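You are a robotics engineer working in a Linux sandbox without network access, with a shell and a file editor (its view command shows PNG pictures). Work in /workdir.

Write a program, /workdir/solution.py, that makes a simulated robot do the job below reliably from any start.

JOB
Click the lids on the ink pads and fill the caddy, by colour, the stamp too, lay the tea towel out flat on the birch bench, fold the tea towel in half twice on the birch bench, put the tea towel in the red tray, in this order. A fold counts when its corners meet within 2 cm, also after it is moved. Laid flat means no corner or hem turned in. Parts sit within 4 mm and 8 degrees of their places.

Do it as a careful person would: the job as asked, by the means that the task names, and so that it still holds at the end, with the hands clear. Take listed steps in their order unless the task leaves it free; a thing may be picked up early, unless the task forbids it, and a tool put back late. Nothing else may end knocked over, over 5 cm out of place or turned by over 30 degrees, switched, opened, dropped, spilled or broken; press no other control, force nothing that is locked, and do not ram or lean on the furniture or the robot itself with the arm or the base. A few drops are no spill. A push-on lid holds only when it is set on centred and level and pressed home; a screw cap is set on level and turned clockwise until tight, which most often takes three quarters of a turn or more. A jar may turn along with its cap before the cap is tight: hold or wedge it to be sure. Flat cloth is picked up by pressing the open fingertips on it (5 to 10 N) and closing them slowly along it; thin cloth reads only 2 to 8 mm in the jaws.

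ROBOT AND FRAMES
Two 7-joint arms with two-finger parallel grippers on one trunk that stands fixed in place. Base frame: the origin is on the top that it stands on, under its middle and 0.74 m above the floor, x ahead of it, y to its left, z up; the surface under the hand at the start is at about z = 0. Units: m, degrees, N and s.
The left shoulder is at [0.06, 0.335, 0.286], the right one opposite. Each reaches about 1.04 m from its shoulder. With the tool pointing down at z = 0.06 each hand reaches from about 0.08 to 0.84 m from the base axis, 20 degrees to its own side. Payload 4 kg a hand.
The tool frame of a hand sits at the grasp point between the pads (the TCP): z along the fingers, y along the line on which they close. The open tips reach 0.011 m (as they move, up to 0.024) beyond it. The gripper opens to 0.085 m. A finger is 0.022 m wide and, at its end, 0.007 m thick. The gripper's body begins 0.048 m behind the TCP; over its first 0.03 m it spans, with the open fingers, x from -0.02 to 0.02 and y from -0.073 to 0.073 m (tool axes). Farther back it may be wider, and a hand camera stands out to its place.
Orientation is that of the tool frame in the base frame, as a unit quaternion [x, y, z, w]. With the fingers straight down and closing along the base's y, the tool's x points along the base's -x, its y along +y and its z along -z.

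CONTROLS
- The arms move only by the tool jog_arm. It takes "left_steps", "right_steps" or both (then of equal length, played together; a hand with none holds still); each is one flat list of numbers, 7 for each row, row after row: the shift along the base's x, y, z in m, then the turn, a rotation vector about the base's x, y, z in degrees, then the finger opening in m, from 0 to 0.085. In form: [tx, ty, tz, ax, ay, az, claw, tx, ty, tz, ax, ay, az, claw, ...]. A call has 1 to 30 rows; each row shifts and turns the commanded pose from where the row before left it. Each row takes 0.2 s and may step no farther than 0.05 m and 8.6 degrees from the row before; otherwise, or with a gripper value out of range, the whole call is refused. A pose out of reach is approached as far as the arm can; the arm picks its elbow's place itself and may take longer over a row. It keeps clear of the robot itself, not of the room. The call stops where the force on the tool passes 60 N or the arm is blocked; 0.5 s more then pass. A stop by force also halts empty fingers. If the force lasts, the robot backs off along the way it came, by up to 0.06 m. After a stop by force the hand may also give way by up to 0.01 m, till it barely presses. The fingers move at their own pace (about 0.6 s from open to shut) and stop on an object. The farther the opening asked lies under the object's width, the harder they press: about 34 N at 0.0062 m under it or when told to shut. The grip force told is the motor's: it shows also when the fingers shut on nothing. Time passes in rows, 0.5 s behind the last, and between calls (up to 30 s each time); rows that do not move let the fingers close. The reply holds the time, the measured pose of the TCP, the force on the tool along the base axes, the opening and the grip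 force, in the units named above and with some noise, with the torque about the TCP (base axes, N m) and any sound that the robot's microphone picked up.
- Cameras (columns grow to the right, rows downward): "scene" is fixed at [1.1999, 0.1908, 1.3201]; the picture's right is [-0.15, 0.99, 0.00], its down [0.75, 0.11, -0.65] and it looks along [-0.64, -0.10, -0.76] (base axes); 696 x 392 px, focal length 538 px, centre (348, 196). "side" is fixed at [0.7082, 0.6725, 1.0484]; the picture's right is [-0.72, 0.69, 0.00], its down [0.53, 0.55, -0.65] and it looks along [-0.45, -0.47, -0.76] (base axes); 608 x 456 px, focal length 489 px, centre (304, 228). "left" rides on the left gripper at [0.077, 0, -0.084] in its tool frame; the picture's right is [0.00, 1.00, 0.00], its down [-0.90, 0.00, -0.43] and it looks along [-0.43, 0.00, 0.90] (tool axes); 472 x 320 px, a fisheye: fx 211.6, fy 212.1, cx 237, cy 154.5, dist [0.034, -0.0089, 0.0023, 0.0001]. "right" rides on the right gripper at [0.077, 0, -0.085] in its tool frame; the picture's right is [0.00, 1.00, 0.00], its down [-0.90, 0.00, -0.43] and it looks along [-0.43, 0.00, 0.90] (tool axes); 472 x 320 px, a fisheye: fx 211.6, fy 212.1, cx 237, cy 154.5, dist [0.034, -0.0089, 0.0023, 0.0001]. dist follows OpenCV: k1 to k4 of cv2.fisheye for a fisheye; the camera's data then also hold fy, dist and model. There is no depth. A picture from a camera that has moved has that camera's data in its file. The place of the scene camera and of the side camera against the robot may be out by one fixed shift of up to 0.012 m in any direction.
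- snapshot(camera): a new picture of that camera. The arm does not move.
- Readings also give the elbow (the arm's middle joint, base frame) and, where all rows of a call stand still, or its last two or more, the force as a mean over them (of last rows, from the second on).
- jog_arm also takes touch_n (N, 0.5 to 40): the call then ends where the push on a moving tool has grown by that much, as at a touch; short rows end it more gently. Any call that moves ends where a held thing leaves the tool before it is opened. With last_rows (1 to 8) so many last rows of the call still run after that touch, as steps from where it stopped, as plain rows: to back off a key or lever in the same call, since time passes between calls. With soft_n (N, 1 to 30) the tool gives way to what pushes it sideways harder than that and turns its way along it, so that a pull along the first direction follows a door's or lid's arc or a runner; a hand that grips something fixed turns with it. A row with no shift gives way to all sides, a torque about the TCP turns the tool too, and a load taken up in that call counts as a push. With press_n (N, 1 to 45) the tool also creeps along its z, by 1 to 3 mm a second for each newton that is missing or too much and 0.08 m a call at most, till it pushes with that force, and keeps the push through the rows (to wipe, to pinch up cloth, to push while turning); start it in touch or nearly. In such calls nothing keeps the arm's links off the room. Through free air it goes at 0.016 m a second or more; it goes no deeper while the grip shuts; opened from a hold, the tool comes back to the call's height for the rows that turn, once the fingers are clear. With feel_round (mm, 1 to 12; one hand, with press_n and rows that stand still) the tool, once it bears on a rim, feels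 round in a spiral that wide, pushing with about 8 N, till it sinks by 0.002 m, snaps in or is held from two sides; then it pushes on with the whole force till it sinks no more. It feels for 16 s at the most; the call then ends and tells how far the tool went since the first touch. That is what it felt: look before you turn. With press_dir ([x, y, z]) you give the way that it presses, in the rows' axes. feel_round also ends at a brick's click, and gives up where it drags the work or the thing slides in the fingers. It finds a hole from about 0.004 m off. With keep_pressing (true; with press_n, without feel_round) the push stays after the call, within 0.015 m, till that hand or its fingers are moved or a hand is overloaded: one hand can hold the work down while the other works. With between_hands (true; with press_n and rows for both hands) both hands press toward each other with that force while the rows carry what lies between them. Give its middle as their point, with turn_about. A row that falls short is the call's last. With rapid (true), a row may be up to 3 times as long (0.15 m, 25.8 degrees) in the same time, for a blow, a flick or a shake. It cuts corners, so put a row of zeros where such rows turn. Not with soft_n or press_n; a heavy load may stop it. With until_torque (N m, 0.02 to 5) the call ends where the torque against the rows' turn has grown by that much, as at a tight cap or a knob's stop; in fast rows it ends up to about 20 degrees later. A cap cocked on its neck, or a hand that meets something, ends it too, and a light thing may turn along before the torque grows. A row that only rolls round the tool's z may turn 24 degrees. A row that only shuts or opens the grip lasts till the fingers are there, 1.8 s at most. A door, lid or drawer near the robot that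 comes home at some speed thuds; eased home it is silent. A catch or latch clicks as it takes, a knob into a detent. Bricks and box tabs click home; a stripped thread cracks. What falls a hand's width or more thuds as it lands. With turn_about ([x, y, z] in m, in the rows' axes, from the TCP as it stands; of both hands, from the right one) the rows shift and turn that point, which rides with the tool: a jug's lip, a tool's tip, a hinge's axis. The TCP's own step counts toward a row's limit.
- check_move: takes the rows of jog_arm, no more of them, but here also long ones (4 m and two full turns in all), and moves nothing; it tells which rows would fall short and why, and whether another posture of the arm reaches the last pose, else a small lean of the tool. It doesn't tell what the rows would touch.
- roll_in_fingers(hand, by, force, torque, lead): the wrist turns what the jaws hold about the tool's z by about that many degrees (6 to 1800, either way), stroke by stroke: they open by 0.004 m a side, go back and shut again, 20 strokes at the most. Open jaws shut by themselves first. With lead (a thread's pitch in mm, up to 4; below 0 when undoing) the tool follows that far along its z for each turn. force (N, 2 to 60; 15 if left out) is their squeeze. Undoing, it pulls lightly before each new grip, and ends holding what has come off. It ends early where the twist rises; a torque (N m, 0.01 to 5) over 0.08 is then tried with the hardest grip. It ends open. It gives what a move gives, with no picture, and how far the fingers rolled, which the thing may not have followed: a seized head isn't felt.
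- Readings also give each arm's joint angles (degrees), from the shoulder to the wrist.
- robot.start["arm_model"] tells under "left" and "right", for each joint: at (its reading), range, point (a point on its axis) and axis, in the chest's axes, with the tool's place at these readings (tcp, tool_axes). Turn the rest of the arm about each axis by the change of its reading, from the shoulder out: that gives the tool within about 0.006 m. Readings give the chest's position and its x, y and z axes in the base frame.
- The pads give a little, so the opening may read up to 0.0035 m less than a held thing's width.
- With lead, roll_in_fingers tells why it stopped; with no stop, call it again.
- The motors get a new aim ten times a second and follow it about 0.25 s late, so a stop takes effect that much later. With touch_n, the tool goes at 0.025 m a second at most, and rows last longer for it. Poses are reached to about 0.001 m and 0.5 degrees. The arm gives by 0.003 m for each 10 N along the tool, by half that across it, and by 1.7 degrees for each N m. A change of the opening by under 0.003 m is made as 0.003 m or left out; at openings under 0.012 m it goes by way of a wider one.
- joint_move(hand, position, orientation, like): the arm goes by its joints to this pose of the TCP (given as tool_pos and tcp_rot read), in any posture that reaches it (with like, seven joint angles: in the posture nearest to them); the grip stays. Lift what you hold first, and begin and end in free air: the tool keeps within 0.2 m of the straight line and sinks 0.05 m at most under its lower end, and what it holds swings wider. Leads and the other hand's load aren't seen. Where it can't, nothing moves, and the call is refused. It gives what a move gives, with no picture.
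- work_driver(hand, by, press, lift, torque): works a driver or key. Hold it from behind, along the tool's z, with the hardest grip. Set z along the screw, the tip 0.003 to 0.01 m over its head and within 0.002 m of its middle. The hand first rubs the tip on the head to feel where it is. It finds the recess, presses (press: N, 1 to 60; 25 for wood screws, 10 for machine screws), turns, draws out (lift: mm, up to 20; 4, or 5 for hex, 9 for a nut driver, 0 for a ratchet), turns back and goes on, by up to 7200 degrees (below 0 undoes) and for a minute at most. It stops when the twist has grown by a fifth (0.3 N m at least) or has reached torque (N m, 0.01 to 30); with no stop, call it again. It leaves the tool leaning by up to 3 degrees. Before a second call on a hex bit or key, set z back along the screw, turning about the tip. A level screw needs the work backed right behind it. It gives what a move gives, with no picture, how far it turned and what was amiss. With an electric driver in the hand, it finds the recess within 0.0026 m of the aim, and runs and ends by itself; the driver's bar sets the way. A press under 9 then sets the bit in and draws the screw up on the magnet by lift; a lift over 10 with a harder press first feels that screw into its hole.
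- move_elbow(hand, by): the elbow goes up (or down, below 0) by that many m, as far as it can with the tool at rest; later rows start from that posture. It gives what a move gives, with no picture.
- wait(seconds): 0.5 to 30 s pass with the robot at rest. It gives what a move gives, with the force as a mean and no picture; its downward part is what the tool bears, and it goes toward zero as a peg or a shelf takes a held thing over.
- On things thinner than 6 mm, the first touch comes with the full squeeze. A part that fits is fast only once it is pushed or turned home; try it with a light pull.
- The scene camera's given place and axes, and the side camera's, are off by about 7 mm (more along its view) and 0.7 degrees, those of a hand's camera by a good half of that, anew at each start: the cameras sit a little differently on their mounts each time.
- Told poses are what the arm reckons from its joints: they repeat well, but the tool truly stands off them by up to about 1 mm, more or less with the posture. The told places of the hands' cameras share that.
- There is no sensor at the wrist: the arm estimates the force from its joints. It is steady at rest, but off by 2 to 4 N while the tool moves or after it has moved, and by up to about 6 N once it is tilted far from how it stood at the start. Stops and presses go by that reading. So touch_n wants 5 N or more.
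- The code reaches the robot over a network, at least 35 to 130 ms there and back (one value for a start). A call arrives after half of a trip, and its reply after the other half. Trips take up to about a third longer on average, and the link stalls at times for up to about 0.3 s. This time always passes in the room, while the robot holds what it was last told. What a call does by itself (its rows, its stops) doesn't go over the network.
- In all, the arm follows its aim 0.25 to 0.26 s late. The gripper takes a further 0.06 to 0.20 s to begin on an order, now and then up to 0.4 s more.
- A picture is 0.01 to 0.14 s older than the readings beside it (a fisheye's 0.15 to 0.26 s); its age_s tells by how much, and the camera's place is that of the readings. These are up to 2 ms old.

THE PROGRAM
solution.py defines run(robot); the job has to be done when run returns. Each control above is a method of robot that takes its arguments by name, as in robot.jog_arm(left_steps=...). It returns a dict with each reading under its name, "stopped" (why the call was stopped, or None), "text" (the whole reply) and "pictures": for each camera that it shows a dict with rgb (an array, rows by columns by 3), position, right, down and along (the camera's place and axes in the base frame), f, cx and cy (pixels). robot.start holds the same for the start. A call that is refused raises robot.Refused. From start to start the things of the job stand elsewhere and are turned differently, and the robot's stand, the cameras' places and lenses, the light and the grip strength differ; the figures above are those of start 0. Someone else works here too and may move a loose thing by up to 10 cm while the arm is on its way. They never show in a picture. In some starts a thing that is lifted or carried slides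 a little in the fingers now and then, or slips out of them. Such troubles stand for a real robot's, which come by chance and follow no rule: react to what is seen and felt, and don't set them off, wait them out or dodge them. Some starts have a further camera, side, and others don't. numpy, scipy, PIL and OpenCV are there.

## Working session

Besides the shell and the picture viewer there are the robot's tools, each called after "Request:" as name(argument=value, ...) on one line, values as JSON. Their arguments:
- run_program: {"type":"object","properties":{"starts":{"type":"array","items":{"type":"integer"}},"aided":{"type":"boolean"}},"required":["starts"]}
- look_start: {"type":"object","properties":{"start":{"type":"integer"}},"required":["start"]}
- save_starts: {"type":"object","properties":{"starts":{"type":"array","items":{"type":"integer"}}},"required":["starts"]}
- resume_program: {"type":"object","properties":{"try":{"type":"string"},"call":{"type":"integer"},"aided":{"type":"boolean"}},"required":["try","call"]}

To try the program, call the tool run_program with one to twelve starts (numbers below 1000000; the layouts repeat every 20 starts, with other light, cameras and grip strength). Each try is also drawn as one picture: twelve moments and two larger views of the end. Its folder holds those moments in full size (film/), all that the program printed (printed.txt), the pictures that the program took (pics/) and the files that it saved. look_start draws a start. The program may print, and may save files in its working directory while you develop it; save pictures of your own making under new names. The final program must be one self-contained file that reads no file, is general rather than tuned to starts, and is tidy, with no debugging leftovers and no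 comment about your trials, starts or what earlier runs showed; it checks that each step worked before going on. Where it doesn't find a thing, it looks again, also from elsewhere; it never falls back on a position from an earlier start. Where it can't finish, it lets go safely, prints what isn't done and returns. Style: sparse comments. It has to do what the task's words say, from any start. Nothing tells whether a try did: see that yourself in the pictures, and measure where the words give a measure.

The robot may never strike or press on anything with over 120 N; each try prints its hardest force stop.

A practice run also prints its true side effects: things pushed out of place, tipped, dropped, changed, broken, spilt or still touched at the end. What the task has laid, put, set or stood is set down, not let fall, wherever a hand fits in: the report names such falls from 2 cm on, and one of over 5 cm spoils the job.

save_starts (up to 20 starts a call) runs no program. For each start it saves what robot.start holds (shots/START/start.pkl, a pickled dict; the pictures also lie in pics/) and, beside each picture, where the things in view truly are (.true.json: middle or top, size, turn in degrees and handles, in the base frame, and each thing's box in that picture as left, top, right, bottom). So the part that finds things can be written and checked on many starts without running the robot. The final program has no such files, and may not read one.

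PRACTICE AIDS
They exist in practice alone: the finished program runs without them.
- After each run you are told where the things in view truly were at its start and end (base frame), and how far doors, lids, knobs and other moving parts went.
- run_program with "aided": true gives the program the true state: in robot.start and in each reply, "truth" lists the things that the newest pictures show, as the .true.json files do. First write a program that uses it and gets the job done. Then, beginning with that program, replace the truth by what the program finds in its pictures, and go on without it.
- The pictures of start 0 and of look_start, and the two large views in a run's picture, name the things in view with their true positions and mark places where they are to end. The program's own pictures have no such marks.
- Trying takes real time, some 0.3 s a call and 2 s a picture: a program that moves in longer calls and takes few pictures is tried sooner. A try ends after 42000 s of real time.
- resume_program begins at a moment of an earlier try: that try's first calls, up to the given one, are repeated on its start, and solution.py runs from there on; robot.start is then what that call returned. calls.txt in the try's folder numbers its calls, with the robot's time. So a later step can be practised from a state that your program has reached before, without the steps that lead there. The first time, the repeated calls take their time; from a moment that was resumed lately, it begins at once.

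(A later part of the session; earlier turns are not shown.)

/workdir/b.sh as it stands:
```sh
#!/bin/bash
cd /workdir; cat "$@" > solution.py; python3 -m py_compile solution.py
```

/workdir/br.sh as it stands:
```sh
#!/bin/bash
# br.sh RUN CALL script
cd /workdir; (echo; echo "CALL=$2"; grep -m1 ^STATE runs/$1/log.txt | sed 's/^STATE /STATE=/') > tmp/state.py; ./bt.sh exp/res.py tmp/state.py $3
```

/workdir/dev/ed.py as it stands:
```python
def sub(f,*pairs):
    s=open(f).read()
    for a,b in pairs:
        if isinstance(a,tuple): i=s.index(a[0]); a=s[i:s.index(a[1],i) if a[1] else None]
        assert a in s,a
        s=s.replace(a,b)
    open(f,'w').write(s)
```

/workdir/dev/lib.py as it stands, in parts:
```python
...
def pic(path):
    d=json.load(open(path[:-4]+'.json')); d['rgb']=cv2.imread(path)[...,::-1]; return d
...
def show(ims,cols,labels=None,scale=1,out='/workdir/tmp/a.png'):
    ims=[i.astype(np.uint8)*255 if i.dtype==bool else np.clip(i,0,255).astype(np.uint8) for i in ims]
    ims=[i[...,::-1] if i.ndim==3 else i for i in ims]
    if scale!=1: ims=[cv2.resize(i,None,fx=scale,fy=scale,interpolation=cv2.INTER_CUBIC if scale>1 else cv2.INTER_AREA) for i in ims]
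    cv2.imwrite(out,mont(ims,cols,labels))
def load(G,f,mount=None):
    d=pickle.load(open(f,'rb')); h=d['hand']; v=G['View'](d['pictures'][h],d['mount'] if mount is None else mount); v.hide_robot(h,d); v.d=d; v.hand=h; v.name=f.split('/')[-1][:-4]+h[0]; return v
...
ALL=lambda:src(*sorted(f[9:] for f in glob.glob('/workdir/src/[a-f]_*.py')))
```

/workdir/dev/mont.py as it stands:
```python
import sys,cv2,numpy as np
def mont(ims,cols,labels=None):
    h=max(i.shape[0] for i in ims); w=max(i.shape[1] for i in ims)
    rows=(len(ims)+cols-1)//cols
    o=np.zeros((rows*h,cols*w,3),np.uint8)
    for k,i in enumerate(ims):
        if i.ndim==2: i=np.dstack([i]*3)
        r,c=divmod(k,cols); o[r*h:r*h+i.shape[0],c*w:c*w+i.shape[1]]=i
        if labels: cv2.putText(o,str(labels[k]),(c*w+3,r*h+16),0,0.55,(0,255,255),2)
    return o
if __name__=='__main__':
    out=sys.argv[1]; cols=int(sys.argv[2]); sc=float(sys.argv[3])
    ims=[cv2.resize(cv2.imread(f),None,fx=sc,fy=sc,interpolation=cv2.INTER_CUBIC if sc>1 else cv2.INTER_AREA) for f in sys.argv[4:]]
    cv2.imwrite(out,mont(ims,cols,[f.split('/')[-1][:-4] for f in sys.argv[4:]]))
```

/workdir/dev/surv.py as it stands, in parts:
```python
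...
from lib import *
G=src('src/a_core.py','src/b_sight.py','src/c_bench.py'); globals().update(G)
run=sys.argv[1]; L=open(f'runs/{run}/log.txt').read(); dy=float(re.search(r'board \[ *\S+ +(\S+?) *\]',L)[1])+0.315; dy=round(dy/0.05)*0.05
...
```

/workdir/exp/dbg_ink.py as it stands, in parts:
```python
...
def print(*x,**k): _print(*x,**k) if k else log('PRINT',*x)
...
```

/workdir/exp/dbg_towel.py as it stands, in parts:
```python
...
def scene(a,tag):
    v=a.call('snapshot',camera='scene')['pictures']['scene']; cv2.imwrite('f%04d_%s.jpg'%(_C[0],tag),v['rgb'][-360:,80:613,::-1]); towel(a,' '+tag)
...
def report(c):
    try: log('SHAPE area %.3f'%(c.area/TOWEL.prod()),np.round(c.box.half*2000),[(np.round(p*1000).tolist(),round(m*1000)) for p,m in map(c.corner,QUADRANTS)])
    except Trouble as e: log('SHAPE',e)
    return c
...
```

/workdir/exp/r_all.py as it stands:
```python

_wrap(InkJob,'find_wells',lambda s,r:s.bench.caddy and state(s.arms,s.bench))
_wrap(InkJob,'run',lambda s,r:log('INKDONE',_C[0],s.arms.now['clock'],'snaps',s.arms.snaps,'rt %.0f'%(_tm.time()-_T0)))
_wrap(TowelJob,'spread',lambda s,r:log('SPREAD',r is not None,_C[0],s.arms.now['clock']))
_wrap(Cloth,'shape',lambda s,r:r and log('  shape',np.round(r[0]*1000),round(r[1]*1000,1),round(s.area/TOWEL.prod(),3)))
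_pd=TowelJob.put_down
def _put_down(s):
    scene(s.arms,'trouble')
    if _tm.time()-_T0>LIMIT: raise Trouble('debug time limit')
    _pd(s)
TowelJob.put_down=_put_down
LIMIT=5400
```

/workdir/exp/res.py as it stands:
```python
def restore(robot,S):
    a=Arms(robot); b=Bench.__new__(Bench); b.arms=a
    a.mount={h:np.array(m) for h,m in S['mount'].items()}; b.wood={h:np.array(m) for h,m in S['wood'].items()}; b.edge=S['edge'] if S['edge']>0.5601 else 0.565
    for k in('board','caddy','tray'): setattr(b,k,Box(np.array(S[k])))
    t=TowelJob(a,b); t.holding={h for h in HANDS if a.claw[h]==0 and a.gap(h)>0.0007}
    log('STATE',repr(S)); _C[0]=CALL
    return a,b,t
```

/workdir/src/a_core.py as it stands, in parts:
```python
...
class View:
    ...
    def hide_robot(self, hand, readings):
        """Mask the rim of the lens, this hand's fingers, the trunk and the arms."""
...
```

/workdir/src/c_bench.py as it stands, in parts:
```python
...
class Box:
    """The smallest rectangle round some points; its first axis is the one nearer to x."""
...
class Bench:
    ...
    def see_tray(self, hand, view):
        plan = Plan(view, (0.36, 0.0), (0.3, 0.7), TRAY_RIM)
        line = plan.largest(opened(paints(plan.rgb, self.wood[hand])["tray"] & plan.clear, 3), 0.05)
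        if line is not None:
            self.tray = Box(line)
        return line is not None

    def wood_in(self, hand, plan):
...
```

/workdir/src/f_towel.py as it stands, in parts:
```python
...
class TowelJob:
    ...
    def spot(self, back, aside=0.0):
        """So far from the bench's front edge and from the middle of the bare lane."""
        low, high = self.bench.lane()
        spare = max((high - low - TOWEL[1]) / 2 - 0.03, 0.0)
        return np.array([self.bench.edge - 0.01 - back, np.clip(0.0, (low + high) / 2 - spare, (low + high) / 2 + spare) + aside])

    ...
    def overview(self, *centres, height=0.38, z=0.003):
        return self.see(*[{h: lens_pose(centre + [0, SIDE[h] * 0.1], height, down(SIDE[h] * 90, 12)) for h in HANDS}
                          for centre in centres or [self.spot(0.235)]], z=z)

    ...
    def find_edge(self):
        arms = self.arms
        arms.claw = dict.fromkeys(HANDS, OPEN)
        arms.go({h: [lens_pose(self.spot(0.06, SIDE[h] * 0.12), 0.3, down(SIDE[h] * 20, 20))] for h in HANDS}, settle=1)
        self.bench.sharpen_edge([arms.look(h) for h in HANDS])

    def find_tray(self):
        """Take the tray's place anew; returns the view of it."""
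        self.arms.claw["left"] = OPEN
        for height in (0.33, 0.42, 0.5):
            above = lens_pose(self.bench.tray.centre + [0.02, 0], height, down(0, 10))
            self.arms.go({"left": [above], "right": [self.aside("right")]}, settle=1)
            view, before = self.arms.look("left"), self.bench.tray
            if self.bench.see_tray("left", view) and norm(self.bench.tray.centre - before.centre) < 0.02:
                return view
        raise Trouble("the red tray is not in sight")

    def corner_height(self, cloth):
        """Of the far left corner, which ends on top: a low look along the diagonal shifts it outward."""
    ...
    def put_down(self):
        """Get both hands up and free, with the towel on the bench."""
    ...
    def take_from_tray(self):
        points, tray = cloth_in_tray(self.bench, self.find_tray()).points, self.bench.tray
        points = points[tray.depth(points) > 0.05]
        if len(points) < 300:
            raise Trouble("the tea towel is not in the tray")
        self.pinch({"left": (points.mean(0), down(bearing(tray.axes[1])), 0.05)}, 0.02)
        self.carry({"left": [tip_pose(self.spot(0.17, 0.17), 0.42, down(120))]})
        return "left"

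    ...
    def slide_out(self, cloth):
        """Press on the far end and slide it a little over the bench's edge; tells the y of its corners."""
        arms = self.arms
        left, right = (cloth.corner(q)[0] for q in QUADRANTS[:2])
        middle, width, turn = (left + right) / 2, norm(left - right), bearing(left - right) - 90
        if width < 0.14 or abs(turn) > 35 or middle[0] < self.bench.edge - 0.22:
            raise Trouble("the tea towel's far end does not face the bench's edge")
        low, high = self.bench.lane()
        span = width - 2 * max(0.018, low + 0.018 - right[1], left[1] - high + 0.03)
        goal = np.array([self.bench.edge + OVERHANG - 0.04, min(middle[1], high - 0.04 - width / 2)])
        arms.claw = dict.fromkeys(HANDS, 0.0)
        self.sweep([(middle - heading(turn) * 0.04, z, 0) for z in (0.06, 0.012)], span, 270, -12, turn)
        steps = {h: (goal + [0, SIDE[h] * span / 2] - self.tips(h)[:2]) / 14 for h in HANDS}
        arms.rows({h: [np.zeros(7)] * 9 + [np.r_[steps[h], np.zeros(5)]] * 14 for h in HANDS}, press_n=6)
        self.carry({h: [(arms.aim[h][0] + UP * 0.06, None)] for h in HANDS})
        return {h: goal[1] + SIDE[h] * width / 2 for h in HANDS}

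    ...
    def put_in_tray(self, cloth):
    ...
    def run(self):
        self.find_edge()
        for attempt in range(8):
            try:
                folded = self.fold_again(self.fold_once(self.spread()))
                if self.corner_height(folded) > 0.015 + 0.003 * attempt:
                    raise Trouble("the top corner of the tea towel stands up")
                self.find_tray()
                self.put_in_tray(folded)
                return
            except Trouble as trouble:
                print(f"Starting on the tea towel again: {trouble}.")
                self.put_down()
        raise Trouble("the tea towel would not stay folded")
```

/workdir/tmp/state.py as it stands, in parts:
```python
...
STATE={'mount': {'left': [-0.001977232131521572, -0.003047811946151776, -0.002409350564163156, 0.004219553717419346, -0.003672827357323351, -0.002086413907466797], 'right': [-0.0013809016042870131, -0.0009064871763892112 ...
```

```bash
cd /workdir && cat > dev/tray.py <<'E'
import sys,os; sys.path.insert(0,'dev')
from lib import *
G=ALL(); Rot=G['Rot']
ims=[];lab=[]
for d in sorted(glob.glob('runs/'+sys.argv[1])):
    fs=[f for n,f in sorted((int(f.split('/')[-1].split('_')[0]),f) for f in glob.glob(d+'/pics/*_left.png')) if n]
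    def look(f,h='left'):
        v=G['View'](pic(f)); R=Rot.align_vectors(v.told[1:],[[0,1,0],[-.9,0,-.43],[-.43,0,.9]])[0]; o=G['OTHER'][h]
        v.hide_robot(h,{h+'_tool_pos':v.told[0]-R.apply(G['LENS']),h+'_tcp_rot':R.as_quat(),h+'_finger_gap':0.085,o+'_tool_pos':[0,0,3],o+'_tcp_rot':[0,1,0,0],o+'_finger_gap':0.085,o+'_elbow':[0,0,4]}); return v
    b=G['Bench'].__new__(G['Bench']); b.tray=None; v=look(fs[0]); b.wood={'left':G['wood_tone'](v)}
    out=[]; k=0
    for f in fs:
        p=json.load(open(f[:-4]+'.json'))['position']
        if f==fs[0] or p[1]>0.27 and min(abs(p[2]-z) for z in (0.33,0.42,0.5))<0.004:
            k+=1
            if k>6: break
            v=look(f); ok=b.see_tray('left',v)
            out.append((f.split('/')[-1][:3],ok and (np.round(b.tray.centre*1000).astype(int).tolist(),np.round(b.tray.half*2000).astype(int).tolist())))
            if not ok or len(sys.argv)>2:
                plan=G['Plan'](v,(0.36,0.38),(0.22,0.22),0.035); ims+=[plan.rgb,G['paints'](plan.rgb,b.wood['left'])['tray']&plan.clear]; lab+=[d[-3:],f.split('/')[-1][:3]]
    print(d[-3:],out)
if ims: show(ims,6,lab)
E
python3 dev/tray.py '064_*'
```

```text
100 [('004', ([303, 363], [276, 227])), ('286', ([306, 367], [270, 220])), ('468', ([307, 367], [270, 220])), ('487', ([306, 367], [271, 220]))]
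101 [('002', ([384, 328], [281, 228])), ('294', ([389, 330], [276, 226])), ('448', ([389, 330], [276, 227])), ('522', ([390, 331], [274, 227])), ('533', ([391, 330], [272, 227])), ('669', ([392, 330], [269, 226]))]
102 [('002', ([364, 358], [279, 229])), ('349', ([366, 360], [279, 228])), ('576', ([367, 361], [280, 228])), ('591', False), ('593', ([365, 360], [280, 228]))]
103 [('004', ([341, 372], [281, 231])), ('300', ([341, 374], [279, 228])), ('474', ([341, 375], [279, 227])), ('490', False), ('492', ([340, 374], [280, 228])), ('494', ([340, 374], [280, 228]))]
104 [('004', ([367, 275], [283, 229])), ('332', ([370, 277], [280, 230])), ('471', ([373, 276], [274, 231])), ('488', ([374, 277], [270, 230]))]
105 [('002', ([328, 327], [280, 228])), ('365', ([331, 328], [276, 227])), ('518', ([330, 328], [278, 227])), ('724', ([330, 328], [278, 227])), ('903', ([330, 328], [278, 226])), ('920', ([330, 328], [278, 226]))]
106 [('002', ([296, 337], [283, 231])), ('228', ([296, 336], [284, 232])), ('357', ([296, 336], [284, 231])), ('375', False), ('377', ([296, 336], [284, 232]))]
107 [('002', ([365, 409], [278, 232])), ('290', ([369, 415], [274, 223])), ('418', ([369, 415], [275, 223])), ('612', ([369, 415], [274, 223])), ('628', False), ('630', ([369, 415], [276, 225]))]
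108 [('002', ([376, 363], [280, 229])), ('252', ([379, 362], [276, 225])), ('473', ([381, 363], [276, 224])), ('489', ([381, 362], [276, 225]))]
109 [('004', ([374, 401], [286, 237])), ('294', ([376, 401], [281, 233])), ('407', ([380, 401], [275, 234])), ('541', ([382, 400], [272, 234])), ('557', False), ('559', ([374, 401], [287, 233]))]
```

View /workdir/tmp/a.png

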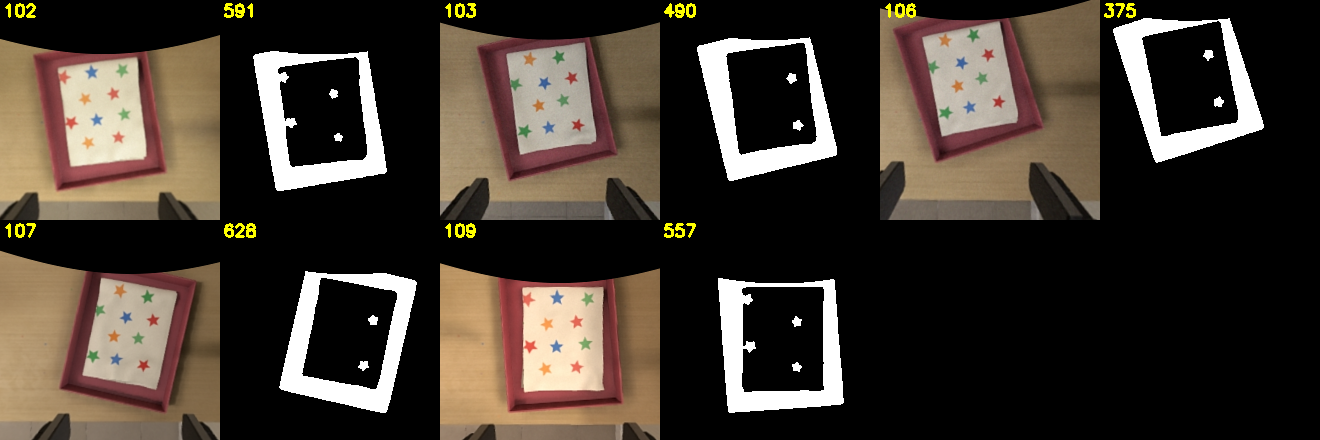

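```bash
cd /workdir && cat dev/slid.py dev/ed.py dev/s.py exp/dbg.py; python3 dev/slid.py '063_*' | cut -c1-170; python3 dev/slid.py '060_*' | cut -c1-170
```

```text
import sys,glob,re,numpy as np
for d in sorted(glob.glob('runs/'+sys.argv[1])):
    out=[];prev=None
    for l in open(d+'/log.txt'):
        m=re.match(r' ?(see|slid) c (\d+) t \S+ (\[\[.*\]\]) (\S+)',l)
        if m:
            P=np.array(eval(m[3]))
            if m[1]=='slid':
                k=P[:,0]>500; o=np.where(P[:,0]>563,np.hypot(P[:,0]-563,np.minimum(P[:,2],0)),P[:,0]-563)
                out.append(m[2]+':'+','.join('%d/%d'%(a,z) for a,z in zip(o[k],P[k,2])))
    print(d[5:],'  '.join(out))
def sub(f,*pairs):
    s=open(f).read()
    for a,b in pairs:
        if isinstance(a,tuple): i=s.index(a[0]); a=s[i:s.index(a[1],i) if a[1] else None]
        assert a in s,a
        s=s.replace(a,b)
    open(f,'w').write(s)
# s.py RUN [starts...]: short story
import sys,glob,re,numpy as np,itertools
for d in sorted(glob.glob(f'runs/{sys.argv[1]}_start*')):
    if len(sys.argv)>2 and d.split('start')[1] not in sys.argv[2:]: continue
    out=[];tr=None;last=None
    for l in open(d+'/log.txt'):
        l=l.rstrip().replace('np.float64','')
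        m=re.match(r' see c (\d+) t \S+(?: (\[\[.*\]\]) (\S+))?',l)
        if m: c=int(m[1]); tr=m[2] and (np.array(eval(m[2])),m[3])
        elif l.startswith(' stretch'): out.append('st'+l.split()[1][1:5])
        elif l.startswith('PRINT'): out.append(re.sub('PRINT (Starting on the tea towel again|Trying again)',lambda m:'*'*(1+len(m[0])//25),l).replace('the tea towel','T')[:80])
        elif l.startswith('INKDONE'): out.append('INK c%s rt%s'%(l.split()[1],l.split()[-1]))
        elif l.startswith('  shape') and c!=last:
            last=c; a=float(l.split()[-1]); s=re.sub(r'\. ?\]',']',l[8:].replace('. ',' '))
            if tr:
                P=tr[0]; D=np.linalg.norm(P[:,None]-P,axis=-1)
                s+=' (T %s z%d)'%(tr[1],P[:,2].max()) if a>0.6 else ' (T %d)'%(np.sort(D,1)[:,1].max() if a>0.35 else D.max())
            out.append(f'c{c}'+s)
        elif l.startswith('  LOWER'): out.append('LOW %.0f %.0f'%tuple(1000*float(x) for x in l.split()[-2:]))
        elif l.startswith('  RISE') and 'None' not in l: out.append('RISE %.0f'%(1000*float(l.split()[-1]))+(' (T %d)'%tr[0][np.argmax(tr[0][:,:2].sum(1)),2] if tr else ''))
        elif l.startswith('[('): out.append('g'+'/'.join('%.1f'%(g*1000)+'w'*(F<20) for g,F in eval(l)))
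        elif l.startswith('TRAY'): out.append('c%d TRAY '%c+' '.join(x[:5] for x in re.findall(r'-?\d+\.\d*',l))+(' (T %d)'%np.linalg.norm(tr[0][:,None]-tr[0],axis=-1).max() if tr else ''))
        elif l.startswith('   !!'):
            n=l.split()[1]; items=[x for x in eval(l[l.index('['):]) if not re.match('heard|stops so far|the right tool went',x) and not ('left the tool' in x and 'row 1 ' in x)]
            if items: out.append('!'+n+' '+items[0].replace(' hand out of reach, approached as far as the arm can',' OOR')[:70])
    print('==',d[5:],'|'.join(out))

import pickle as _pk, time as _tm
_T0=_tm.time()
def log(*x):
    with np.printoptions(precision=4,suppress=True,linewidth=200), open('log.txt','a') as f: print(*[round(float(v),4) if isinstance(v,(float,np.floating)) else v for v in x],file=f)
def brief(a,h,tag=''):
    log(tag,h,'t',a.now['clock'],'rt %.0f'%(_tm.time()-_T0),a.now[h+'_tool_pos'],'F',a.now[h+'_ft_force'],'gap',a.gap(h),a.now[h+'_grasp_force'],'j',a.now[h+'_joint angles'])
def truth(a,name):
    return [t for t in a.now.get('truth',[]) if t['name']==name]
_N=[0]; _C=[0]
def film(a,tag,cams=('scene',)):
    for c in cams:
        v=a.call('snapshot',camera=c)['pictures'][c]; _N[0]+=1
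        cv2.imwrite('f%03d_%s.jpg'%(_N[0],tag),v['rgb'][...,::-1])
    t=truth(a,'tea towel')
    if t: log('  TOWEL',tag,'call',_C[0],(np.array(t[0]['own_corners'])*1000).round().astype(int).tolist(),t[0].get('lies_open'),t[0].get('top_z'),{k:v for k,v in t[0].items() if k not in('name','centre','corners','top_z','own_corners','lies_open')})
    return np.array(t[0]['own_corners']) if t else None
_call=Arms.call
def _logged(self,name,**args):
    e0=name=='move_elbow' and (self.now[args['hand']+'_elbow'],self.now['clock']); r=_call(self,name,**args); _C[0]+=1
    if e0: log(' elbow',_C[0],args['hand'][0],round(args['by'],3),np.round(e0[0],2),np.round(r[args['hand']+'_elbow'],2),round(r['clock']-e0[1],1))
    if name!='snapshot':
        extra=[l[:170] for l in r['text'].split('\n') if not l.startswith(('left_','right_','chest','clock','taken','left joints allow','right joints allow')) and 'by as much as was asked' not in l]
        if extra: log('   !!',_C[0],r['clock'],name,extra)
    elif args['camera'] in HANDS:
        _pk.dump(dict(self.now,hand=args['camera'],mount=self.mount[args['camera']]),open('v%04d.pkl'%_C[0],'wb'))
    return r
Arms.call=_logged
_track=Arms._track
def _tr(self,hand,rows,lost):
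    p=self.aim[hand][0]+np.sum(np.array(rows)[:,:3],0); _track(self,hand,rows,lost); m=self.pos(hand)-p
    if not lost and norm(m)>0.004: log('   miss',_C[0],hand,np.round(m*1000).tolist(),self.force(hand))
Arms._track=_tr
063_start50 345:26/-5,25/-12  390:20/-12,20/-12  430:24/-5,20/-8,23/-5,23/-5
063_start51 354:22/-9,26/-13  400:24/-16,22/-11  428:17/-11,21/-7,22/-7,22/-6  503:22/-14,25/3  531:26/-1,27/-18  577:26/-14,20/-12  609:22/-1,17/-1,21/-2,12/-1
063_start52 315:25/-15,23/-3  342:25/-15,25/9  388:26/-8,25/-6  417:26/0,23/3,18/-12,21/-5
063_start53 322:24/-15,17/-5  363:30/-18,26/-11,26/-9,19/-3
063_start54 340:22/-13,25/0  385:27/-5,25/-2  413:16/-9,20/1,27/2,23/5
063_start55 379:27/-15,22/-17  407:30/-29,46/-42  557:27/-13,25/-23  585:33/-32,35/-7  630:26/-10,27/-12  658:27/1,30/0,22/-1,25/-3
063_start56 357:25/-7,23/-17  403:22/-16,22/2  553:26/6,25/-7  599:25/-2,19/-13  634:24/5,22/-8,21/-9,19/-8
063_start57 278:27/-15,26/-8  323:28/-18,26/-11  351:21/-8,23/-8,26/-7,26/0
063_start58 324:24/-8,14/-4  351:24/-1,14/1,19/-14,19/-3
063_start59 344:29/-13,-50/1  389:27/0,25/-10  417:25/8,26/-2,21/-10,20/-12
060_start40 416:26/-18,24/-8  464:30/-14,21/-6  487:30/0,22/1,22/-11,22/-3
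060_start41 337:26/-13,23/-13  364:26/-9,25/-5  410:24/-6,24/-7  440:25/0,25/-5,23/-9,21/-12
060_start42 
060_start43 306:27/-16,21/-18  353:24/-16,26/-4  382:20/-11,23/-3,25/-2,25/5
060_start44 
060_start45 404:27/-15,23/-14  553:24/-7,26/-12  599:28/-2,22/-13  624:25/6,21/2,23/-4,15/-3
060_start46 327:29/-19,24/-11  354:36/-24,27/-27  382:24/-16,25/-10  428:24/-10,21/-9  451:26/-5,22/-3,21/-11,24/-4
060_start47 377:25/-10,23/5  424:27/-3,23/-7  447:18/-10,17/-8,27/2,24/1
060_start48 409:22/6,27/-7  436:25/-16,26/-7  483:26/-14,26/-1  506:25/-3,24/7,21/-15,26/-8  836:24/-14,3/1  881:24/-17,21/7  904:29/-8,23/14,19/-13,18/-8
060_start49 365:26/-9,24/-2  411:25/-11,23/-1  440:19/-8,17/-5,25/-1,20/3
```

```bash
cd /workdir && for d in runs/060_* runs/063_*; do echo "$d $(grep '^\[(' $d/log.txt | sed 's/0\.00//g; s/[][]//g' | tr '\n' '|')"; done
```

```text
runs/060_start40 (21, 29.5), (21, 29.8)|(21, 30.2), (15, 29.8)|(32, 8.0), (29, 29.7)|(29, 6.3), (25, 29.8)|(65, 9.9), (44, 29.0)|(47, 5.7), (4, 29.7)|
runs/060_start41 (17, 44.2), (17, 44.0)|(17, 44.0), (17, 44.1)|(17, 43.6), (17, 43.8)|(17, 44.3), (17, 43.1)|(24, 43.5), (24, 44.2)|(24, 43.8), (24, 43.8)|(41, 43.5), (41, 43.4)|(41, 43.6), (41, 43.9)|
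runs/060_start42 
runs/060_start43 (2, 31.8), (2, 5.4)|(2, 31.8), (2, 4.9)|(43, 5.0), (28, 32.2)|(24, 31.8), (24, 31.8)|(64, 11.0), (43, 31.9)|(41, 31.8), (41, 31.7)|
runs/060_start44 
runs/060_start45 (19, 32.4), (16, 31.7)|(19, 32.1), (16, 31.7)|(19, 31.9), (16, 31.7)|(19, 32.4), (16, 31.7)|(4, 8.5), (35, 7.0)|(29, 4.0), (32, 5.3)|(48, 31.6), (51, 7.9)|(4, 31.9), (45, 6.0)|
runs/060_start46 (2, 28.8), (16, 29.1)|(2, 28.5), (16, 28.9)|(2, 28.7), (24, 28.9)|(2, 29.6), (24, 28.5)|(2, 29.1), (2, 29.4)|(2, 28.3), (2, 28.9)|(28, 28.8), (28, 29.0)|(24, 28.9), (28, 29.1)|(44, 28.8), (44, 29.1)|(4, 28.6), (4, 28.5)|
runs/060_start47 (15, 40.4), (15, 41.3)|(15, 40.6), (15, 41.0)|(24, 41.0), (28, 40.8)|(24, 41.1), (24, 40.6)|(41, 41.1), (41, 40.8)|(41, 41.1), (41, 40.7)|
runs/060_start48 (19, 38.7), (16, 38.6)|(16, 39.6), (16, 38.5)|(19, 39.3), (19, 38.6)|(16, 38.2), (19, 39.1)|(32, 7.4), (35, 5.6)|(29, 5.8), (32, 4.6)|(4, 38.7), (4, 38.8)|(4, 39.0), (35, 38.6)|(19, 10.7), (24, 39.1)|(19, 10.6), (24, 38.3)|(24, 39.1), (29, 39.1)|(24, 38.6), (24, 39.3)|(61, 6.0), (4, 38.4)|(4, 38.9), (4, 39.0)|
runs/060_start49 (24, 6.7), (18, 35.4)|(21, 5.6), (18, 35.8)|(24, 36.0), (24, 36.1)|(24, 35.9), (24, 36.2)|(46, 35.3), (53, 9.1)|(38, 35.8), (49, 7.9)|
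runs/063_start50 (21, 42.0), (21, 41.5)|(21, 42.0), (21, 42.0)|(4, 6.7), (36, 9.4)|(23, 42.0), (27, 6.7)|(4, 41.9), (4, 42.0)|(4, 42.2), (36, 42.0)|
runs/063_start51 (16, 37.5), (16, 37.1)|(16, 36.8), (16, 36.5)|(23, 37.3), (39, 5.2)|(23, 36.5), (23, 36.9)|(37, 36.4), (0.0103, 33.8)|(32, 37.0), (8, 35.2)|(21, 36.4), (21, 36.3)|(21, 36.9), (16, 36.5)|(21, 36.7), (21, 36.7)|(16, 37.4), (21, 36.8)|(28, 36.1), (23, 36.3)|(23, 36.7), (23, 37.0)|(39, 36.9), (39, 36.4)|(39, 37.1), (39, 36.8)|
runs/063_start52 (15, 41.0), (15, 41.0)|(15, 40.4), (15, 40.7)|(19, 40.9), (19, 41.3)|(19, 41.2), (15, 40.7)|(3, 9.2), (22, 40.5)|(3, 8.6), (22, 41.0)|(41, 41.1), (41, 40.6)|(37, 40.8), (41, 41.2)|
runs/063_start53 (41, 7.8), (27, 16.0)|(27, 4.0), (27, 14.4)|(41, 41.4), (41, 40.2)|(41, 40.5), (41, 40.9)|
runs/063_start54 (2, 40.3), (15, 40.7)|(15, 39.6), (15, 39.8)|(32, 9.8), (36, 8.6)|(28, 8.6), (28, 6.0)|(43, 39.9), (48, 11.8)|(41, 39.3), (43, 9.1)|
runs/063_start55 (19, 13.1), (16, 42.9)|(19, 13.0), (16, 42.8)|(0.0, 34.8), (24, 43.1)|(19, 43.4), (16, 43.1)|(16, 42.7), (16, 42.8)|(16, 42.6), (32, 6.2)|(16, 43.6), (32, 5.4)|(24, 42.5), (24, 43.3)|(24, 42.8), (24, 42.7)|(51, 11.3), (4, 42.5)|(48, 9.2), (4, 42.6)|
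runs/063_start56 (19, 32.7), (16, 32.8)|(19, 32.2), (16, 32.3)|(32, 33.1), (38, 5.6)|(32, 33.2), (26, 33.0)|(16, 32.6), (19, 32.8)|(16, 32.8), (16, 32.5)|(48, 6.4), (35, 9.2)|(26, 32.8), (29, 7.0)|(61, 9.9), (45, 32.8)|(38, 33.3), (38, 33.6)|
runs/063_start57 (15, 39.6), (15, 40.0)|(15, 39.5), (15, 39.7)|(24, 39.5), (24, 40.0)|(24, 40.1), (24, 39.9)|(45, 40.1), (51, 8.2)|(39, 39.8), (48, 6.1)|
runs/063_start58 (24, 39.9), (27, 4.1)|(24, 40.0), (27, 4.1)|(45, 39.5), (39, 39.8)|(39, 39.7), (39, 40.0)|
runs/063_start59 (17, 42.6), (17, 43.1)|(17, 42.5), (17, 43.0)|(48, 6.6), (37, 5.8)|(24, 43.3), (24, 42.9)|(41, 43.4), (41, 42.8)|(41, 42.4), (41, 42.7)|
```

```bash
cd /workdir && sed -n '938,980p' runs/064_start103/calls.txt | tr '\n' ';'; cat bt.sh; cat exp/r_t1.py | head -30
```

```text
938 1688.9 s snapshot;939 1689.0 s snapshot;940 1693.4 s jog_arm;941 1694.4 s jog_arm;942 1696.2 s jog_arm;943 1698.8 s jog_arm;944 1698.8 s snapshot;945 1698.9 s snapshot;946 1701.6 s jog_arm;947 1704.2 s jog_arm;948 1704.2 s snapshot;949 1705.5 s jog_arm;950 1709.0 s jog_arm;951 1709.0 s snapshot;952 1715.7 s jog_arm;953 1718.1 s jog_arm;954 1723.2 s jog_arm;955 1724.4 s jog_arm;956 1729.2 s jog_arm;957 1731.6 s jog_arm;958 1733.0 s jog_arm;959 1735.5 s jog_arm;960 1743.2 s jog_arm;961 1746.2 s jog_arm;962 1753.6 s jog_arm;963 1754.6 s jog_arm;964 1757.7 s jog_arm;965 1762.3 s jog_arm;966 1762.3 s snapshot;967 1763.8 s jog_arm;968 1763.8 s snapshot;969 1766.9 s jog_arm;970 1768.8 s jog_arm;971 1768.9 s snapshot;972 1771.5 s jog_arm;973 1771.6 s snapshot;974 1773.6 s jog_arm;975 1773.7 s snapshot;976 1776.3 s jog_arm;977 1776.3 s snapshot;978 1779.7 s jog_arm;#!/bin/bash
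cd /workdir; ./b.sh src/[a-f]_*.py exp/dbg.py exp/dbg_ink.py exp/dbg_towel.py "$@"
def run(robot):
    a,b,t=begin(robot)
    try:
        c=report(t.spread()); c=report(t.fold_once(c)); c=report(t.fold_again(c)); t.put_in_tray(c)
        a.go({'right':[t.aside('right')]}); a.go({'left':[lens_pose(b.tray.centre,0.28,down(90,20))]}); wrist(a,'end',['left']); scene(a,'end')
    except Trouble as e: log('TROUBLE',e); scene(a,'trouble')
```

```bash
cd /workdir && python3 - <<'E'
import sys; sys.path.insert(0,'dev')
from ed import sub
sub('src/c_bench.py',('''["tray"] & plan.clear, 3), 0.05)
        if line is not None:
            self.tray = Box(line)
        return line is not None
''','''["tray"] & plan.clear, 2), 0.008)
        whole = line is not None and 4 * Box(line).half.prod() > 0.054
        if whole:
            self.tray = Box(line)
        return whole
'''))
sub('src/f_towel.py',('(0.33, 0.42, 0.5):','(0.36, 0.42, 0.5):'),('self.bench.tray.centre + [0.02, 0], height','self.bench.tray.centre, height'),
('0.05)}, 0.02)','0.05)}, 0.012)'),('press_n=6)','press_n=9)'),('range(8):\n            try:\n                folded','range(12):\n            try:\n                folded'))
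E
python3 dev/tray.py '064_*' | cut -c1-220
cat > exp/r_u.py <<'E'

def run(robot):
    a,b,t=restore(robot,STATE)
    scene(a,'begin')
    try:
        t.find_edge()
        c=report(t.overview(t.spot(0.2),height=0.26,z=0.006)); t.corner_height(c); t.find_tray(); t.put_in_tray(c)
    except Trouble as e: log('TROUBLE',e); t.put_down()
    scene(a,'end')
    try: t.take_from_tray()
    except Trouble as e: log('TROUBLE',e)
    scene(a,'end')
E
./br.sh 064_start103 951 "exp/r_all.py exp/r_u.py"
```

```text
100 [('004', ([303, 363], [276, 227])), ('286', ([306, 367], [270, 220])), ('468', ([307, 367], [270, 220])), ('487', ([306, 367], [271, 220]))]
101 [('002', ([384, 328], [281, 228])), ('294', ([389, 330], [276, 226])), ('448', ([389, 330], [276, 227])), ('522', ([390, 331], [274, 227])), ('533', ([391, 330], [272, 227])), ('669', ([390, 330], [272, 226]))]
102 [('002', ([364, 358], [279, 229])), ('349', ([366, 360], [279, 228])), ('576', ([367, 361], [280, 228])), ('591', ([367, 359], [279, 228])), ('593', ([365, 360], [280, 228]))]
103 [('004', ([341, 372], [281, 231])), ('300', ([341, 374], [279, 228])), ('474', ([341, 375], [279, 227])), ('490', ([341, 374], [279, 227])), ('492', ([340, 374], [280, 228])), ('494', ([340, 374], [280, 228]))]
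104 [('004', ([367, 275], [283, 229])), ('332', ([370, 277], [281, 230])), ('471', ([371, 277], [276, 231])), ('488', ([373, 277], [272, 230]))]
105 [('002', ([328, 327], [280, 228])), ('365', ([331, 328], [276, 227])), ('518', ([330, 328], [278, 227])), ('724', ([330, 328], [278, 227])), ('903', ([330, 328], [278, 226])), ('920', ([330, 328], [278, 226]))]
106 [('002', ([296, 337], [283, 231])), ('228', ([296, 336], [284, 232])), ('357', ([296, 336], [284, 231])), ('375', ([296, 336], [284, 231])), ('377', ([296, 336], [284, 232]))]
107 [('002', ([365, 409], [278, 232])), ('290', ([369, 415], [274, 223])), ('418', ([369, 415], [275, 223])), ('612', ([369, 415], [274, 223])), ('628', ([369, 415], [274, 223])), ('630', ([369, 415], [276, 225]))]
108 [('002', ([376, 363], [280, 229])), ('252', ([379, 362], [276, 225])), ('473', ([381, 363], [276, 224])), ('489', ([381, 362], [276, 225]))]
109 [('004', ([374, 401], [286, 237])), ('294', ([376, 401], [281, 233])), ('407', ([380, 401], [276, 234])), ('541', ([382, 400], [272, 234])), ('557', ([382, 401], [270, 234])), ('559', ([374, 401], [287, 233]))]
```

Request:
resume_program(try="064_start103", call=951, aided=true)

```text
start 103: the program ran to its end; ended at 1794 s after 39 calls; force stops 0; side effects: towel is still touched; picture: runs/068_start103/film.png
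truly, at the start (base frame, m): round ink pad middle [0.361, -0.41, 0.02], turned 54.0 degrees; round ink pad middle [0.418, -0.243, 0.02], turned 90.0 degrees; round ink pad middle [0.484, -0.315, 0.02], turned 90.0 degrees; round ink pad middle [0.352, -0.243, 0.02], turned 90.0 degrees; star stamp middle [0.418, -0.315, 0.031], turned 90.0 degrees; ink pad lid middle [0.484, -0.243, 0.014], turned -90.0 degrees; ink pad lid middle [0.43, -0.414, 0.014], turned -100.0 degrees; ink pad lid middle [0.352, -0.315, 0.014], turned -90.0 degrees; ink pad lid middle [0.535, -0.378, 0.012], turned 59.0 degrees; tea towel middle [0.304, 0.066, 0.019], its own corners [[0.422, 0.098, 0.001], [0.322, 0.076, 0.003], [0.207, 0.156, 0.001], [0.288, -0.022, 0.026]], 18% lying open; birch bench top [0.165, 0.03, 0.0], turned 90.0 degrees; towel tray top [0.342, 0.373, 0.004], turned 104.0 degrees; red tray middle [0.342, 0.373, 0.018], turned 104.0 degrees; ink board middle [0.36, -0.315, 0.003], turned 90.0 degrees; ink caddy middle [0.258, -0.315, 0.013], turned 90.0 degrees
truly, at the end (base frame, m): round ink pad middle [0.286, -0.348, 0.026], turned 64.0 degrees; round ink pad middle [0.286, -0.282, 0.026], turned 120.0 degrees; round ink pad middle [0.231, -0.382, 0.026], turned 160.0 degrees; round ink pad middle [0.232, -0.248, 0.026], turned 80.0 degrees; star stamp middle [0.231, -0.315, 0.037], turned 90.0 degrees; ink pad lid middle [0.286, -0.348, 0.04], turned -82.0 degrees; ink pad lid middle [0.286, -0.282, 0.04], turned -70.0 degrees; ink pad lid middle [0.231, -0.382, 0.04], turned -31.0 degrees; ink pad lid middle [0.232, -0.248, 0.04], turned 46.0 degrees; tea towel middle [0.384, 0.169, 0.35], its own corners [[0.377, 0.244, 0.339], [0.373, 0.238, 0.31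], [0.356, 0.237, 0.309], [0.415, 0.124, 0.181]], 9% lying open; birch bench top [0.165, 0.03, 0.0], turned 90.0 degrees; towel tray top [0.342, 0.373, 0.004], turned 104.0 degrees; ink board middle [0.36, -0.315, 0.003], turned 90.0 degrees; ink caddy middle [0.259, -0.315, 0.013], turned 90.0 degrees; yellow t-shirt middle [0.209, -0.57, 0.032], its own corners (two of the hem, then the upper outer ends) [[0.205, -0.491, 0.001], [0.213, -0.563, 0.001], [0.111, -0.619, 0.001], [0.286, -0.515, 0.001]], the middle of its top edge [0.187, -0.654, 0.005], 20% lying open
```

```bash
cd /workdir; grep -v ^STATE runs/068_start103/log.txt | cut -c1-220; ls runs/068_start103 | tr '\n' ' '
```

```text
 begin c 952 t 1709.0 [[469, 101, 3], [479, 98, 2], [472, 97, 1], [479, 79, 1]] 0.26 0.02
EDGE 0.5627 tray [0.3411 0.372 ] [0.1404 0.1153]
 see c 958 t 1714.8 [[469, 101, 3], [479, 98, 2], [472, 97, 1], [479, 79, 1]] 0.26 0.02
SHAPE area 0.257 [226. 171.] [([476.0, 98.0], 3), ([480.0, -72.0], 5), ([259.0, -68.0], 2), ([261.0, 98.0], 5)]
 see c 961 t 1719.5 [[469, 101, 3], [479, 98, 2], [472, 97, 1], [479, 79, 1]] 0.26 0.02
  RISE 0.0026
   miss 968 left [-0.0, 2.0, -4.0] [-3.5 -0.2  0.8]
   miss 968 right [-1.0, -2.0, -5.0] [ 1.1 -0.7  1.6]
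slid c 969 t 1739.3 [[579, 99, -1], [589, 95, -5], [583, 94, -4], [580, 76, -16]] 0.26 0.02
   miss 970 left [0.0, 1.0, -5.0] [-8.7 -1.6  5.8]
   miss 971 left [0.0, 2.0, -5.0] [-6.7 -0.9  5.2]
   miss 972 left [0.0, 2.0, -5.0] [-7.   0.6  5.9]
   miss 973 left [-0.0, 2.0, -5.0] [-7.6 -1.   4.7]
   miss 975 left [-1.0, 1.0, -4.0] [-6.3  0.2  3.1]
 elbow 976 l 0.102 [0.29 0.54 0.56] [0.26 0.36 0.66] 3.1
[(0.004, 8.2), (0.0044, 7.5)]
   miss 977 left [0.0, 1.0, -5.0] [-3.3 -0.6  1.2]
 see c 981 t 1779.0 [[413, 482, 6], [423, 482, 5], [425, 477, 5], [431, 456, 5]] 0.26 0.023
 end c 982 t 1779.0 [[413, 482, 6], [423, 482, 5], [425, 477, 5], [431, 456, 5]] 0.26 0.023
 see c 984 t 1780.6 [[413, 482, 6], [423, 482, 5], [425, 477, 5], [431, 456, 5]] 0.26 0.023
 pinch c 988 [('l', [341.0, 373.0], 103, 50, 0.008)]
 end c 990 t 1793.5 [[377, 244, 339], [371, 237, 310], [356, 237, 309], [415, 123, 181]] 0.09 0.437
calls.txt f0952_begin.jpg f0958_plan.jpg f0961_plan.jpg f0981_plan.jpg f0982_end.jpg f0984_plan.jpg f0990_end.jpg film film.png log.txt pics printed.txt solution.py v0954.pkl v0955.pkl v0957.pkl v0958.pkl v0961.pkl v0964.pkl v0981.pkl v0984.pkl 
```

```bash
cd /workdir && ls runs/064_start103/pics/*.png | sed 's/.*\///' | sort -n | tail -32 | tr '\n' ' '; grep snapshot runs/064_start103/calls.txt | tail -32 | cut -d' ' -f1 | tr '\n' ' '; tail -5 runs/064_start103/printed.txt; python3 dev/up.py 064_start103 925 1010 3 both
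```

```text
909_left.png 910_right.png 917_left.png 928_left.png 929_right.png 936_left.png 937_right.png 939_left.png 940_right.png 958_left.png 959_right.png 965_left.png 966_right.png 968_left.png 969_right.png 972_left.png 985_left.png 986_right.png 988_left.png 989_right.png 1002_left.png 1003_right.png 1008_left.png 1009_right.png 1012_left.png 1016_left.png 1031_left.png 1033_left.png 1036_right.png 1038_right.png 1040_right.png 1042_right.png 847 848 855 866 867 874 875 877 878 895 896 902 903 905 906 909 921 922 924 925 938 939 944 945 948 951 966 968 971 973 975 977 Trying again: the tea towel is not in sight.
Trying again: the tea towel is not in sight.
Trying again: the tea towel is not in sight.
Trying again: the tea towel is not in sight.
The caddy is filled and the tea towel lies folded in the tray.
7
```

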